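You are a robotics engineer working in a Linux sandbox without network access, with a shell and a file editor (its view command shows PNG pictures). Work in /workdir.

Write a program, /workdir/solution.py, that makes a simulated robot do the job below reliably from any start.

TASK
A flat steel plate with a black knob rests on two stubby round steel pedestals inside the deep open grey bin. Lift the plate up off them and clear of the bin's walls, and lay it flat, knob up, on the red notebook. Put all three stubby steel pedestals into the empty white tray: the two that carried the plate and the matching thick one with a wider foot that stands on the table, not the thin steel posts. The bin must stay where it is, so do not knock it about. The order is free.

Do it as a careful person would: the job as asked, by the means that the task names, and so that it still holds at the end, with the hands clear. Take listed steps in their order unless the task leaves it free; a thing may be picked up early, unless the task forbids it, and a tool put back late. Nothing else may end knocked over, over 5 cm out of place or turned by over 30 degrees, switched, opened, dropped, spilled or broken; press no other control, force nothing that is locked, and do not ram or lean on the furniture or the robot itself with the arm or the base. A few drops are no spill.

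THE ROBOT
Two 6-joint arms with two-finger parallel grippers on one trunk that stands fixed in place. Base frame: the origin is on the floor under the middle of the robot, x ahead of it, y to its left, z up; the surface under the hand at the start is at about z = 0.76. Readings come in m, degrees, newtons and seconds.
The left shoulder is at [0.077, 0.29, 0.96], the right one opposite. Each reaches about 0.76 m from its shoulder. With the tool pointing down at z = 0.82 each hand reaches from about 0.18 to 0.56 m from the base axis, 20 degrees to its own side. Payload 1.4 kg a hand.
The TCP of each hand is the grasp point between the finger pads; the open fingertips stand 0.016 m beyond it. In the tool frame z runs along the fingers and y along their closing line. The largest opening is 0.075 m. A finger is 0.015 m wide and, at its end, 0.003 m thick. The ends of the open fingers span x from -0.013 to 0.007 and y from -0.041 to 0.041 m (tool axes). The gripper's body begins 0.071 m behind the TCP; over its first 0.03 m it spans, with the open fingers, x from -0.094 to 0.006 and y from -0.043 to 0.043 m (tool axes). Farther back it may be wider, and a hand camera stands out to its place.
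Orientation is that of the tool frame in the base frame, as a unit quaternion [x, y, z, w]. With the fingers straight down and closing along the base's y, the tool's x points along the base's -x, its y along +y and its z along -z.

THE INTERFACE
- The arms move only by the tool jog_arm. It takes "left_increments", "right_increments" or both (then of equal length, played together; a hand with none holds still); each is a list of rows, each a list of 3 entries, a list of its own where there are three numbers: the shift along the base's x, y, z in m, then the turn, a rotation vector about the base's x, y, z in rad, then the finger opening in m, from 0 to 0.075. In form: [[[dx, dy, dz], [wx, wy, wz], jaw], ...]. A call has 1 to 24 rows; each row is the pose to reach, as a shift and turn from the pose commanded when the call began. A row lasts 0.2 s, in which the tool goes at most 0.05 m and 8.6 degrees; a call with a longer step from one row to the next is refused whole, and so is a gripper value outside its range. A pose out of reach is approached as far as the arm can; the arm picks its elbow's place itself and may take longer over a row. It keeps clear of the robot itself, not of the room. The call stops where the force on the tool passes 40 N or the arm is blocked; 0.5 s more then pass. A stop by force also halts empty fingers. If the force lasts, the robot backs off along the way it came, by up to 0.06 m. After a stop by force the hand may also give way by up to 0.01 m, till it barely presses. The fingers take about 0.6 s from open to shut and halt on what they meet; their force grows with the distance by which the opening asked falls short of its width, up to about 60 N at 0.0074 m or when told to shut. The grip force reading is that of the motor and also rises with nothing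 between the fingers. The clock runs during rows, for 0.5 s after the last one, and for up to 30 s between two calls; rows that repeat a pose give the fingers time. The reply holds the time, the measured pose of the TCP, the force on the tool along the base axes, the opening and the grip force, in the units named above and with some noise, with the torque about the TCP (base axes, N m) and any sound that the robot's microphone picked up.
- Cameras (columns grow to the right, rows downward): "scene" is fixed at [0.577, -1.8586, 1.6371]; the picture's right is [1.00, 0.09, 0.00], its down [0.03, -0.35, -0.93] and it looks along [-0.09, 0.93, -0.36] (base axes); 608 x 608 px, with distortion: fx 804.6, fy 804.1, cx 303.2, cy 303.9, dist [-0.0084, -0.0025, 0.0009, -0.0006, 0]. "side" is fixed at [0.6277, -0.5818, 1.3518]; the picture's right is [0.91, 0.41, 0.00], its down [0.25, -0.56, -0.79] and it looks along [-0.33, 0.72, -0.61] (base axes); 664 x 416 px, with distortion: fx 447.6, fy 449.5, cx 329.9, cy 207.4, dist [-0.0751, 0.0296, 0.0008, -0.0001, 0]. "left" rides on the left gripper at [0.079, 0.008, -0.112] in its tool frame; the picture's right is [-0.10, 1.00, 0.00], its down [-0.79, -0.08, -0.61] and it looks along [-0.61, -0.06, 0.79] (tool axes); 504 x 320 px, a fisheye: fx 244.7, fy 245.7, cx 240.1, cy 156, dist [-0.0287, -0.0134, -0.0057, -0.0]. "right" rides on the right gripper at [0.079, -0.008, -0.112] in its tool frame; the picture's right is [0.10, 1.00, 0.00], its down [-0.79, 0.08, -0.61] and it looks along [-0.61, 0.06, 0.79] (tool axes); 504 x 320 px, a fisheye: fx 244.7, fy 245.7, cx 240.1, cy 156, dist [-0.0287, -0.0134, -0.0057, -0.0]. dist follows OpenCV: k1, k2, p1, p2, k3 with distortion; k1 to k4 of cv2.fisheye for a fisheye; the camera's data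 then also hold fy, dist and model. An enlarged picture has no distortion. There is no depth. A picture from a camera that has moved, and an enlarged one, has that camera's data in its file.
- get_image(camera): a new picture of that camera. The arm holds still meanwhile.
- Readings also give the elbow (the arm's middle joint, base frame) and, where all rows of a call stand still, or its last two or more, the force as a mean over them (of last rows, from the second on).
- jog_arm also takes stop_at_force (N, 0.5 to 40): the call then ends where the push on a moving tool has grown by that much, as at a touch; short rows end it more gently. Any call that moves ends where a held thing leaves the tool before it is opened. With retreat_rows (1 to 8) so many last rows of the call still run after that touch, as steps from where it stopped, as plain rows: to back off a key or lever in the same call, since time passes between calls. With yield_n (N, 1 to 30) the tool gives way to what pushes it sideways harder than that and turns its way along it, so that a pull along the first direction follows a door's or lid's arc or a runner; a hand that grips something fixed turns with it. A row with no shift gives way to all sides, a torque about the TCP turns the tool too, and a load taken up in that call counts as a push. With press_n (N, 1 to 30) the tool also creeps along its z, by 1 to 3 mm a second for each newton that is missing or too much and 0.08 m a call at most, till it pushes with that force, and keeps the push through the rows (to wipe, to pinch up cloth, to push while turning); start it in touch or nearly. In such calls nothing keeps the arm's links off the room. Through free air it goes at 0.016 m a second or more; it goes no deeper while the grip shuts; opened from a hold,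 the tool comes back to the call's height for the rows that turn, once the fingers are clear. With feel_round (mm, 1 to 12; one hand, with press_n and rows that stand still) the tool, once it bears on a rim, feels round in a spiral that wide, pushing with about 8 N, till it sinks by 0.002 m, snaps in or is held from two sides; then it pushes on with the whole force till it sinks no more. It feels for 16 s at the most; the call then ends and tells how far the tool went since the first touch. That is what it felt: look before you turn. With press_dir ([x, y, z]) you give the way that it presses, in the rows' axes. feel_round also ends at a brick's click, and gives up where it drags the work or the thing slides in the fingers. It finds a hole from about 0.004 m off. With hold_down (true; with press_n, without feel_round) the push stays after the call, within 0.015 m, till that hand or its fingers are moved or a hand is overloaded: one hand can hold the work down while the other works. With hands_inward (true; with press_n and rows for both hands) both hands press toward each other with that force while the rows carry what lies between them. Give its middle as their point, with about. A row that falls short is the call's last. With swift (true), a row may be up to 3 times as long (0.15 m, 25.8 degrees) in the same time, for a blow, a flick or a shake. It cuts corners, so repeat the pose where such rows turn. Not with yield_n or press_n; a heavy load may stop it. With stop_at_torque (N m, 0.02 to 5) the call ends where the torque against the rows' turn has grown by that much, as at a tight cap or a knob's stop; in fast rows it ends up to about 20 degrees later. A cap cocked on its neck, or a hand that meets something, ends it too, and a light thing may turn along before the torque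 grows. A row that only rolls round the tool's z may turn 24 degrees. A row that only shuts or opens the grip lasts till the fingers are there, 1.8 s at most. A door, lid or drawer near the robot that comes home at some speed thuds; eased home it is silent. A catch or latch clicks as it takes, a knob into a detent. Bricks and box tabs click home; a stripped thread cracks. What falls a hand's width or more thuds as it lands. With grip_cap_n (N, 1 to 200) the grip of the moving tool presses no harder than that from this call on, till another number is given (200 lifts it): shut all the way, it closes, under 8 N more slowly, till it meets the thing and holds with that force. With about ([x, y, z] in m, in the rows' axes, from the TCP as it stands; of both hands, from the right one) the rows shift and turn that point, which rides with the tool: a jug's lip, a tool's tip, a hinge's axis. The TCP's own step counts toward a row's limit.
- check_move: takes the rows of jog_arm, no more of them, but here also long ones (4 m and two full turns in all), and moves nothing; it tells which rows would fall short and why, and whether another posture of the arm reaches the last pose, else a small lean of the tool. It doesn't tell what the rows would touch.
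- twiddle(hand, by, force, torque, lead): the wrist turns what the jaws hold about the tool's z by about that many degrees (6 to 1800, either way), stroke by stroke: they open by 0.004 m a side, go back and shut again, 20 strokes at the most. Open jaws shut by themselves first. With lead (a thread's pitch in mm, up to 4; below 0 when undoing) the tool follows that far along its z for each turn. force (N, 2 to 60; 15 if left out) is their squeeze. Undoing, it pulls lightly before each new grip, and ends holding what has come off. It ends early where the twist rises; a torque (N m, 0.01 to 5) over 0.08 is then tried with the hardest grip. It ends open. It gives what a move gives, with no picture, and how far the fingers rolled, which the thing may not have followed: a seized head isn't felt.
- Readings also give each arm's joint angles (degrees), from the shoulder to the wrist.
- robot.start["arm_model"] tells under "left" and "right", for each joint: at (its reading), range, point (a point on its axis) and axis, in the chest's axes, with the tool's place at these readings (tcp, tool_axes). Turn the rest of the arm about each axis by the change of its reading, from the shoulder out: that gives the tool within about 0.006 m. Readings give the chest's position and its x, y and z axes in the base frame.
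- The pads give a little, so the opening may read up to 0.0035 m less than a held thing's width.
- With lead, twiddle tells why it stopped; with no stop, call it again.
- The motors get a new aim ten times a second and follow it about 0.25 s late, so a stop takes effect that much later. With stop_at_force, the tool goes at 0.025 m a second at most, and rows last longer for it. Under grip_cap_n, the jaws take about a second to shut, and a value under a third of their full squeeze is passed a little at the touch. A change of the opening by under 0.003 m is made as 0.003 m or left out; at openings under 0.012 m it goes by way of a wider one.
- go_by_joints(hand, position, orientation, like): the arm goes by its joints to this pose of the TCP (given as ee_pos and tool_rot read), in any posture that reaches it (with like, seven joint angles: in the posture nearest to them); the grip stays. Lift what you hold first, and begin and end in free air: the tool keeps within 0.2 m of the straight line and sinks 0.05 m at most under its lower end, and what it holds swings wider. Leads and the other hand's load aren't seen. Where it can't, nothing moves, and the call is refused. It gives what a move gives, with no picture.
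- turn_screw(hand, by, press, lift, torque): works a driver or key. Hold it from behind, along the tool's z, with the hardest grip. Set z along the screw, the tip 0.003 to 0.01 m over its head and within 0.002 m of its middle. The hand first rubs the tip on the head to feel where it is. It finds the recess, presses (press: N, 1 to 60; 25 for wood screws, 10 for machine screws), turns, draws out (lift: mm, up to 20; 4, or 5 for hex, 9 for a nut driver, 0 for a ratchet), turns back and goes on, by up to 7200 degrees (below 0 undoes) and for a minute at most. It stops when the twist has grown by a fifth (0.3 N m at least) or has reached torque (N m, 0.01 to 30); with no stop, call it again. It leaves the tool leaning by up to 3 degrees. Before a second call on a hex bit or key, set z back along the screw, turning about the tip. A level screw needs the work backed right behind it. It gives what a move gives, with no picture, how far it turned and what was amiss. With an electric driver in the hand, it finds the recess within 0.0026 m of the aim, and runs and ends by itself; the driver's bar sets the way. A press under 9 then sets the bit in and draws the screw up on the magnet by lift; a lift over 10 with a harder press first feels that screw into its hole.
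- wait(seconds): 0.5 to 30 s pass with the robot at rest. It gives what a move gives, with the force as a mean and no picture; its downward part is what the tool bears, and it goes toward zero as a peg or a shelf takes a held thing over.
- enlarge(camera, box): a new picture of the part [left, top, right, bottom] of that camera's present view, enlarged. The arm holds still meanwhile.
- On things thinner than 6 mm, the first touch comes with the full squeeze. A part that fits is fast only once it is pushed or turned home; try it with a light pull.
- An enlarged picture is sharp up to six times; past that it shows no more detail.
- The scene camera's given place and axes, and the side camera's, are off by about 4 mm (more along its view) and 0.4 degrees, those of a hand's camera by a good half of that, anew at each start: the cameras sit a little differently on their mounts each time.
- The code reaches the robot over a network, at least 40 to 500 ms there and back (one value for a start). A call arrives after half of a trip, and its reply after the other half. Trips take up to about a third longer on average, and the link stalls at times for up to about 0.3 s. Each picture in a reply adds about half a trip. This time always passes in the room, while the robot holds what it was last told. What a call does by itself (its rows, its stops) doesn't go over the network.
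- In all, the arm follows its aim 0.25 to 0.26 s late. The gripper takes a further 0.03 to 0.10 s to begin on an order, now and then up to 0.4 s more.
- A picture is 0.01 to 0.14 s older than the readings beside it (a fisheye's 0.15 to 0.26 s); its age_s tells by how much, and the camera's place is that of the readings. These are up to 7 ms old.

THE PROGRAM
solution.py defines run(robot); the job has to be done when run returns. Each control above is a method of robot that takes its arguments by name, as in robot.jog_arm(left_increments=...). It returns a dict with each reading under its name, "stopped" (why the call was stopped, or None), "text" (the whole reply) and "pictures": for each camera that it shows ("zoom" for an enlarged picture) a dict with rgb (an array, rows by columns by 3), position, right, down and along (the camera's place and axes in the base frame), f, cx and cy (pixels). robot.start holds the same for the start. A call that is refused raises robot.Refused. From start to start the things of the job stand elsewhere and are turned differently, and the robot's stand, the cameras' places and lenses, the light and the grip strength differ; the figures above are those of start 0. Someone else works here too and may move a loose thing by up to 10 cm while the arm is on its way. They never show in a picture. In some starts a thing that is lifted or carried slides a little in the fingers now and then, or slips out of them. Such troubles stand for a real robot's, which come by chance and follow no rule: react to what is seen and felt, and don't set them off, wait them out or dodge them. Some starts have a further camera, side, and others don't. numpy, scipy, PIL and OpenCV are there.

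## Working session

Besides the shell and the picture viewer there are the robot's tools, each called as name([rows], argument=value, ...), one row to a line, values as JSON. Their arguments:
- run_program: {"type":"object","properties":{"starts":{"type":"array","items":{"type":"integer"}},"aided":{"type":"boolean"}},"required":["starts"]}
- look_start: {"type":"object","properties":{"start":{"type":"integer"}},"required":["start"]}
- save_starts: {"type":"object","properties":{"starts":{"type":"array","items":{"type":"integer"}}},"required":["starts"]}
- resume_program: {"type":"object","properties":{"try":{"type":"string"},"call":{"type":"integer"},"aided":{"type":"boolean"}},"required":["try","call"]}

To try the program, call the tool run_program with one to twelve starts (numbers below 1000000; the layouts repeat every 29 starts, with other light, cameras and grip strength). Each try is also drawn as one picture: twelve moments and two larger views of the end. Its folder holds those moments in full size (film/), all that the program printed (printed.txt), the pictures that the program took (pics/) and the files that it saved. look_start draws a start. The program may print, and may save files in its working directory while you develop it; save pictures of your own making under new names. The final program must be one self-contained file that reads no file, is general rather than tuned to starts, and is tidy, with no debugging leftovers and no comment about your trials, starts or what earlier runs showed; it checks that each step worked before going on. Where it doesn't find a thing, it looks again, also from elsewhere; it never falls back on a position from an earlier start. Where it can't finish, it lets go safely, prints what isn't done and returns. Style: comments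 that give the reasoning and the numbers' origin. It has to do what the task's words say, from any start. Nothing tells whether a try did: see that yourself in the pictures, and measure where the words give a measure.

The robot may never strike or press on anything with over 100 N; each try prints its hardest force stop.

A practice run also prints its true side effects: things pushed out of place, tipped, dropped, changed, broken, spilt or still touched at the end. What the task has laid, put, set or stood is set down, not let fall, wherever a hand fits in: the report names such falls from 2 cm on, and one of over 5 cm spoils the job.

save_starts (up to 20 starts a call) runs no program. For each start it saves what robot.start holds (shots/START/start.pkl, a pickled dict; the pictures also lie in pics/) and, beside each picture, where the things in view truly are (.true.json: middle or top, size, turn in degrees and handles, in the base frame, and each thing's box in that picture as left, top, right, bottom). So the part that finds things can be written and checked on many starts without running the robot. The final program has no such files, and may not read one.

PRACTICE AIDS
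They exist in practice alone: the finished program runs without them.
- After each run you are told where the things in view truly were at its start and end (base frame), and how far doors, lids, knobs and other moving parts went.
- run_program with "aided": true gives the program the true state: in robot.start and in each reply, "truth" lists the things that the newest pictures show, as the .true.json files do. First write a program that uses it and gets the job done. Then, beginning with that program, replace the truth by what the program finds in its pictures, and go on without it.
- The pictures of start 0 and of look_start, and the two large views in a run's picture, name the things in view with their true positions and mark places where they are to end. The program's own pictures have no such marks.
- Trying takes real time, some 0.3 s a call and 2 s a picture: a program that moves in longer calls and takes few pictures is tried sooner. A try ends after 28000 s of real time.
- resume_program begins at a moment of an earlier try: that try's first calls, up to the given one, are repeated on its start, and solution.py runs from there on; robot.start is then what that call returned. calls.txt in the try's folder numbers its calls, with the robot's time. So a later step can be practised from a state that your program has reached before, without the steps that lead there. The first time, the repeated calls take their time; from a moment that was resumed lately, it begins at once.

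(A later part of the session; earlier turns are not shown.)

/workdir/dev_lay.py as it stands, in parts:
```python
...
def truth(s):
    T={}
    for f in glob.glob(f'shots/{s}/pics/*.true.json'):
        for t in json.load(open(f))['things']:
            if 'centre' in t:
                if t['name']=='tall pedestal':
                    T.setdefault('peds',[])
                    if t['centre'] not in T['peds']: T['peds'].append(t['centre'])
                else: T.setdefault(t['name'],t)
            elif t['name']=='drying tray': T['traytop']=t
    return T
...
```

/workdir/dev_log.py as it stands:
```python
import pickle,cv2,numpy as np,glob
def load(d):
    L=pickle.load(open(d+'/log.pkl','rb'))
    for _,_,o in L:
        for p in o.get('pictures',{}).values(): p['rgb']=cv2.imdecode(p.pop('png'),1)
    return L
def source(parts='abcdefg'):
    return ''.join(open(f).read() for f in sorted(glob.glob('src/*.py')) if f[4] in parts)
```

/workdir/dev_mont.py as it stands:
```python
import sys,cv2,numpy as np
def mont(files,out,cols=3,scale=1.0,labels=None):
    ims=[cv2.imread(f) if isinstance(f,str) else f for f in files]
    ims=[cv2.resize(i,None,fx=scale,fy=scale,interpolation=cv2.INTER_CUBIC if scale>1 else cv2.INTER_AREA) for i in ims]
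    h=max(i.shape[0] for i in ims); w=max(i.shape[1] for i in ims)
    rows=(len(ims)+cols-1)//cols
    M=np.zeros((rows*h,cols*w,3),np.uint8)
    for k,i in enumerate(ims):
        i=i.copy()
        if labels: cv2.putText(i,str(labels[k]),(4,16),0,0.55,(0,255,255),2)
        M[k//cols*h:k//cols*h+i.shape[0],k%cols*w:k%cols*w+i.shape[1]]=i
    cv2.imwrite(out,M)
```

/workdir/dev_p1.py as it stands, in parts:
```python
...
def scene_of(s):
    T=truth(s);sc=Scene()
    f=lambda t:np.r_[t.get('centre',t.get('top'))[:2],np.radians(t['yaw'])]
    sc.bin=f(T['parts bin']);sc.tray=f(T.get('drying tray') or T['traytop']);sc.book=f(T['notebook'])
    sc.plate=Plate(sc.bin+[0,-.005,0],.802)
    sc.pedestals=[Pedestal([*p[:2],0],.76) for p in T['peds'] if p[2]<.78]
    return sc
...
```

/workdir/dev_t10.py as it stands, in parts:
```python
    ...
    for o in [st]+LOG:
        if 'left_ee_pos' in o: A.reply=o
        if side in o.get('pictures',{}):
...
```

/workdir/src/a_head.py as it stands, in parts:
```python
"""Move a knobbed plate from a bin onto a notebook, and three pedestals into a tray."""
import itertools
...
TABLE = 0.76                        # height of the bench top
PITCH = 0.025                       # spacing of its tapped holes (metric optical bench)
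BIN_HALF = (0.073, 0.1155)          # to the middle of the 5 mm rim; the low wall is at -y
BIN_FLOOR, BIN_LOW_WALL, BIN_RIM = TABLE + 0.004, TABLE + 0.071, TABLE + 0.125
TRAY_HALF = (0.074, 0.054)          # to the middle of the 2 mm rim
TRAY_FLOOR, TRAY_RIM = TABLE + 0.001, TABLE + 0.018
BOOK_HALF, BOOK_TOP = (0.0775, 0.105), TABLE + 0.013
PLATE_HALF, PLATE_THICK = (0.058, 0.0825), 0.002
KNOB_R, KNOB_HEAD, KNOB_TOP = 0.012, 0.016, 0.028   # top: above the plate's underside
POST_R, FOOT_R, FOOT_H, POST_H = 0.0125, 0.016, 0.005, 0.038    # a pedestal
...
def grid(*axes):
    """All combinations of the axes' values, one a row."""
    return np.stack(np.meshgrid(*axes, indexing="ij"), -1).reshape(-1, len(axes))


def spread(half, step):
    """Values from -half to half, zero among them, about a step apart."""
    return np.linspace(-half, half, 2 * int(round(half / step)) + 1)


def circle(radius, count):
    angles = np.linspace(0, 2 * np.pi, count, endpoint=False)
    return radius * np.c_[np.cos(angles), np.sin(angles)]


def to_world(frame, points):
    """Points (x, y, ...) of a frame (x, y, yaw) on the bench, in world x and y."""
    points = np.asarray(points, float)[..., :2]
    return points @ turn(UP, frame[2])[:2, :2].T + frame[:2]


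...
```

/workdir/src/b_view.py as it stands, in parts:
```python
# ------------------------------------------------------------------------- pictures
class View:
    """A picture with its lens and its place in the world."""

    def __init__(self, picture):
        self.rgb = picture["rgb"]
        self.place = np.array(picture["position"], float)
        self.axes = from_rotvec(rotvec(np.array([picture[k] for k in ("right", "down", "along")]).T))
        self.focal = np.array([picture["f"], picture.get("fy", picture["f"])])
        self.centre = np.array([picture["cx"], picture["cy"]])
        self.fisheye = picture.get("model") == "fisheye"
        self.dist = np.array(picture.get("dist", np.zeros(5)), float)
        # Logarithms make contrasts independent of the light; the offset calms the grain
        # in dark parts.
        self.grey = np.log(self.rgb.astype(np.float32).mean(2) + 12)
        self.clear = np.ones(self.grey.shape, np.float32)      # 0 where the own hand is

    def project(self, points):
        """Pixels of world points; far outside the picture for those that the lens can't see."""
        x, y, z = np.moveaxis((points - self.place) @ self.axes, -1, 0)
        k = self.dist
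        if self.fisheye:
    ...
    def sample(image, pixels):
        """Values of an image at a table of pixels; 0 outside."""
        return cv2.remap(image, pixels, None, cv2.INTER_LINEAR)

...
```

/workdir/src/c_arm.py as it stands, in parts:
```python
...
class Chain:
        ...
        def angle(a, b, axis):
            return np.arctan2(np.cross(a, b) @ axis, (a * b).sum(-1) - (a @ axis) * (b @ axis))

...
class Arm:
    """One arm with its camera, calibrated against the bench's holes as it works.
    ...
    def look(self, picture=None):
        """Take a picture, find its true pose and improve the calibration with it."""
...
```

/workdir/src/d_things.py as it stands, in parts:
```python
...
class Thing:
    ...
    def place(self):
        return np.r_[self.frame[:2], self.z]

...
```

```bash
cd /workdir; python3 - <<'E'
s=open('src/b_view.py').read()
s=s.replace('''        self.clear = np.ones(self.grey.shape, np.float32)      # 0 where the own hand is
''','''        self.clear = np.ones(self.grey.shape, np.float32)      # 0 where the own hand is
        red, green, blue = np.moveaxis(np.log(self.rgb.astype(np.float32) + 12), -1, 0)
        # The notebook's red is 2 to 4 times its green and blue; under 1.4 is a warm light.
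        redness = np.clip(red - np.maximum(green, blue), 0.35, 0.8)
        self.edges = {"grey": edge_slopes(self.grey), "red": edge_slopes(redness)}
''')
s=s.replace('''class View:
''','''def edge_slopes(image):
    """The image's gradient, scaled so that faint and strong edges both have a length near 1."""
    slopes = np.dstack(np.gradient(cv2.GaussianBlur(image, (0, 0), 0.7))[::-1])
    strongest = cv2.blur(cv2.dilate(np.linalg.norm(slopes, axis=2), np.ones((3, 3))), (3, 3))
    return slopes / (strongest + 0.03)[..., None]              # 0.03 is just above the grain


class View:
''')
open('src/b_view.py','w').write(s)
E
cat > src/d_find.py <<'E'


# ------------------------------------------------------------------- finding things
# A shape is a list of outlines (height, points, directions of the edge's normal).
def line(start, end):
    points = np.linspace(start, end, 2 + int(np.linalg.norm(np.subtract(end, start)) / 0.001))
    return np.c_[points, np.full(len(points), np.arctan2(end[0] - start[0], start[1] - end[1]))]


def box(half, margin=0.0):
    """The four sides of a rectangle, the one at -y first."""
    corners = np.add(half, margin) * np.array([(-1, -1), (1, -1), (1, 1), (-1, 1), (-1, -1)])
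    return [line(a, b) for a, b in zip(corners, corners[1:])]


def ring(radius):
    points = circle(radius, 48)
    return [np.c_[points, np.arctan2(points[:, 1], points[:, 0])]]


def edge_map(views, channel, xs, ys, z, screens=()):
    """How clearly the views agree on an edge at each place of a level plane.

    Only edges that truly lie at that height fall on the same place in all views.  The
    result is complex with twice the normal's angle, so it doesn't matter which side of an
    edge is brighter (steel mirrors its surroundings), while disordered edges cancel out.
    """
    plane = grid(xs, ys, [z]).reshape(len(xs), len(ys), 3)
    total, weights = 0, 0
    for view in views:
        pixels = view.project(plane)
        slopes = view.sample(view.edges[channel], pixels)
        a, b = np.gradient(pixels, axis=(0, 1))
        normal = (a * slopes).sum(-1) + 1j * (b * slopes).sum(-1)
        # A view counts by its pixels to the square millimetre, and not where it is screened.
        detail = abs(a[..., 0] * b[..., 1] - a[..., 1] * b[..., 0]) * (0.001 / (xs[1] - xs[0])) ** 2
        weight = view.sample(view.clear, pixels) * np.minimum(detail, 1)
        for screen in screens:
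            if screen[:, 2].max() > z + 0.001:
                screen = np.c_[screen[:, :2], np.clip(screen[:, 2], z, view.place[2] - 0.01)] - view.place
                shadow = view.place[:2] + screen[:, :2] * (z - view.place[2]) / screen[:, 2:]
                cells = (shadow - (xs[0], ys[0])) / (xs[1] - xs[0])
                cv2.fillConvexPoly(weight, cv2.convexHull(np.round(cells[:, ::-1]).astype(np.int32)), 0)
        total = total + weight * np.linalg.norm(slopes, axis=-1) * (normal / (abs(normal) + 1e-9)) ** 2
        weights = weights + weight
    return (total / (weights + 0.15)).astype(np.complex64)


def as_channels(values):
    return np.dstack([values.real, values.imag]).astype(np.float32)


def match(views, shape, channel, middle, half, yaws, res, screens):
    """Frames within `half` of a middle, each with its best yaw, and the shape's scores there."""
    size = int(max(np.hypot(*outline[:, :2].T).max() for _, outline in shape) / res) + 2
    xs, ys = (c + res * np.arange(-int(h / res) - size, int(h / res) + size + 1) for c, h in zip(middle, half))
    scores = 0
    for z, outline in shape:
        edges = as_channels(edge_map(views, channel, xs, ys, z, screens))
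        layer = []
        for yaw in yaws:
            cells = np.round(to_world(np.array([0, 0, yaw]), outline) / res).astype(int) + size
            stencil = np.zeros((2 * size + 1,) * 2, np.complex64)
            np.add.at(stencil, tuple(cells.T), np.exp(2j * (outline[:, 2] + yaw)))
            layer.append(cv2.matchTemplate(edges, as_channels(stencil), cv2.TM_CCORR))
        scores = scores + np.array(layer)
    frames = np.c_[grid(xs[size:-size], ys[size:-size]), yaws[scores.argmax(0)].ravel()]
    return frames, scores.max(0).ravel() / sum(len(outline) for _, outline in shape)


def search(views, shape, middle, half, yaws, count=1, channel="grey", screens=()):
    """The best few (score, frame) of a shape, found on a 2 mm raster and refined to 0.6 mm."""
    frames, scores = match(views, shape, channel, middle[:2], half, yaws, 0.002, screens)
    found = []
    for _ in range(count):
        frame = frames[scores.argmax()]
        scores[np.linalg.norm(frames[:, :2] - frame[:2], axis=1) < 0.02] = -1
        near_yaws = frame[2] + spread(0.04 if len(yaws) > 1 else 0, 0.008)
        near, fine = match(views, shape, channel, frame[:2], (0.004, 0.004), near_yaws, 0.0006, screens)
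        found.append((fine.max(), near[fine.argmax()]))
    return sorted(found, key=lambda item: -item[0])


def layers(*pairs):
    return [(z, np.concatenate(lines)) for z, lines in pairs]


def bin_shape():
    # Both edges of the rim on its three high sides, and of the low wall's top.
    outer, inner = box(BIN_HALF, 0.002), box(BIN_HALF, -0.0025)
    return layers((BIN_RIM, outer[1:] + inner[1:]), (BIN_LOW_WALL, outer[:1] + inner[:1]))


def tray_shape():
    return layers((TRAY_RIM, box(TRAY_HALF)))


def book_shape():
    return layers((BOOK_TOP, box(BOOK_HALF)))


def plate_shape(z):
    return layers((z + PLATE_THICK, box(PLATE_HALF)), (z + KNOB_TOP, 4 * ring(KNOB_R)))


def pedestal_shape(z):
    # The top with the screw in its middle, the shaft half way up, and the foot.
    return layers((z + POST_H, ring(POST_R) + ring(0.003)), (z + POST_H / 2, ring(POST_R)),
                  (z + FOOT_H, ring(FOOT_R)))


def bin_screens(frame):
    """The bin's four walls as point sets that block a view."""
    corners = to_world(frame, [side[0] for side in box(BIN_HALF)])
    tops = (BIN_LOW_WALL, BIN_RIM, BIN_RIM, BIN_RIM)
    return [np.array([(*corners[k - 3 * end], z) for end in (0, 1) for z in (TABLE, top)])
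            for k, top in enumerate(tops)]


def grid_offset(views, others):
    """The whole cells by which two arms' views disagree; holes alone can't tell them."""
    xs, ys = np.arange(0.25, 0.75, PITCH / 10), np.arange(-0.3, 0.5, PITCH / 10)
    ours, theirs = (edge_map(group, "grey", xs, ys, TRAY_RIM - 0.003) for group in (views, others))
    scores = cv2.matchTemplate(as_channels(ours), as_channels(theirs[40:-40, 40:-40]), cv2.TM_CCORR)[::10, ::10]
    return PITCH * (np.array(np.unravel_index(scores.argmax(), scores.shape)) - 4), scores
E
cat > dev_f1.py <<'E'
import sys,time
from dev_log import *
from dev_mont import mont
exec(source('abcd'))
np.set_printoptions(precision=3,suppress=True,linewidth=200)
def replay(d):
    L=load(d)
    class Rb: start=L[0][2]
    arms={s:Arm(Rb,s) for s in ('left','right')};V={'left':[],'right':[]};T={}
    for n,k,o in L:
        for t in o.get('truth',[]):
            if 'centre' in t: T.setdefault(t['name'],t)
    for n,k,o in L[1:]:
        if 'left_ee_pos' in o:
            for a in arms.values(): a.reply=o
        for c,p in o.get('pictures',{}).items():
            if c in arms: V[c].append(arms[c].look(p))
    return arms,V,T
for d in sys.argv[1:]:
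    arms,V,T=replay(d)
    t=time.time();off,sc=grid_offset(V['right'],V['left']);print('offset',off,np.sort(sc.ravel())[::-1][:5].round(),np.median(sc),time.time()-t)
    for v in V['left']: v.place[:2]+=off
    W=V['left']+V['right'];mid=(.48,.07);half=(.2,.36)
    f=lambda n:np.r_[T[n]['centre'][:2],np.radians(T[n]['yaw'])]
    def rep(n,res,tr):
        print(n,'%.1fs'%(time.time()-t),[('%.2f'%s,((fr-tr)*[1e3,1e3,57.3]).round(1).tolist()) for s,fr in res])
    t=time.time();r=search(W,bin_shape(),mid,half,np.radians(np.arange(-180,180,3)),3);rep('bin',r,f('parts bin'));B=r[0][1];scr=bin_screens(B)
    Y=np.radians(np.arange(0,180,3))
    t=time.time();r=search(W,tray_shape(),mid,half,Y,3,screens=scr);rep('tray',r,f('drying tray'))
    t=time.time();r=search(W,book_shape(),mid,half,Y,3,'red',screens=scr);rep('book',r,f('notebook'))
    t=time.time();r=search(W,plate_shape(.802),mid,half,Y,3,screens=scr);rep('plate',r,f('bath lid'))
    t=time.time();r=search(W,pedestal_shape(.76),mid,half,np.zeros(1),4,screens=scr);rep('ped',r,f('tall pedestal'))
    xs,ys=np.arange(.25,.8,.001),np.arange(-.38,.5,.001);I=[]
    for z,s in ((BIN_RIM,()),(TRAY_RIM,scr),(.798,scr),(.83,scr)):
        E=edge_map(W,'grey',xs,ys,z,s)
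        hsv=np.dstack([(np.angle(E)%(2*np.pi))*90/np.pi,np.full(E.shape,160),np.clip(abs(E)*400,0,255)]).astype(np.uint8)
        I.append(cv2.cvtColor(hsv,cv2.COLOR_HSV2BGR)[::-1,::-1])
    mont(I,'v/a.png',2)
E
python3 dev_f1.py runs/006_start22 runs/006_start12
```

```text
offset [-0.025  0.   ] [570. 485. 420. 357. 343.] 145.20438 0.07076621055603027
bin 4.6s [('0.40', [-13.4, -12.0, 0.0]), ('0.28', [-14.0, -28.4, 0.0]), ('0.25', [-14.0, 6.4, -180.5])]
tray 1.0s [('0.45', [-14.6, -11.4, 0.0]), ('0.32', [-30.4, -11.4, 0.0]), ('0.24', [-34.0, -33.4, 89.5])]
book 1.5s [('0.35', [-15.0, -13.4, 0.0]), ('0.25', [-5.6, 29.4, -89.5]), ('0.24', [21.0, -28.6, -89.5])]
plate 2.2s [('0.46', [-13.2, -12.4, 90.0]), ('0.24', [-13.2, -47.8, 90.0]), ('0.20', [-12.6, 19.8, 89.5])]
ped 0.4s [('0.27', [-12.6, -12.4, -16.0]), ('0.14', [120.0, -86.4, -16.0]), ('0.12', [211.4, 376.4, -16.0]), ('0.11', [102.6, -214.4, -16.0])]
offset [0. 0.] [479. 342. 260. 225. 224.] 93.03003 0.07572698593139648
bin 4.5s [('0.39', [-14.4, -13.4, 0.0]), ('0.28', [-16.8, 2.4, 0.0]), ('0.28', [-16.8, -32.4, 0.0])]
tray 1.0s [('0.52', [-15.0, -12.4, 180.0]), ('0.33', [-24.0, -27.4, 180.9]), ('0.32', [-6.0, 1.4, 180.9])]
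book 1.5s [('0.39', [-15.6, -13.2, 0.4]), ('0.29', [4.4, -46.8, 90.6]), ('0.28', [19.8, 15.4, 89.9])]
plate 2.1s [('0.46', [-12.6, -12.4, 90.0]), ('0.22', [-12.6, 11.8, 90.0]), ('0.21', [-12.6, -48.4, 90.0])]
ped 0.4s [('0.27', [-12.0, -12.4, -54.0]), ('0.14', [118.0, -252.4, -54.0]), ('0.10', [164.6, -165.0, -54.0]), ('0.09', [128.6, -277.0, -54.0])]
```

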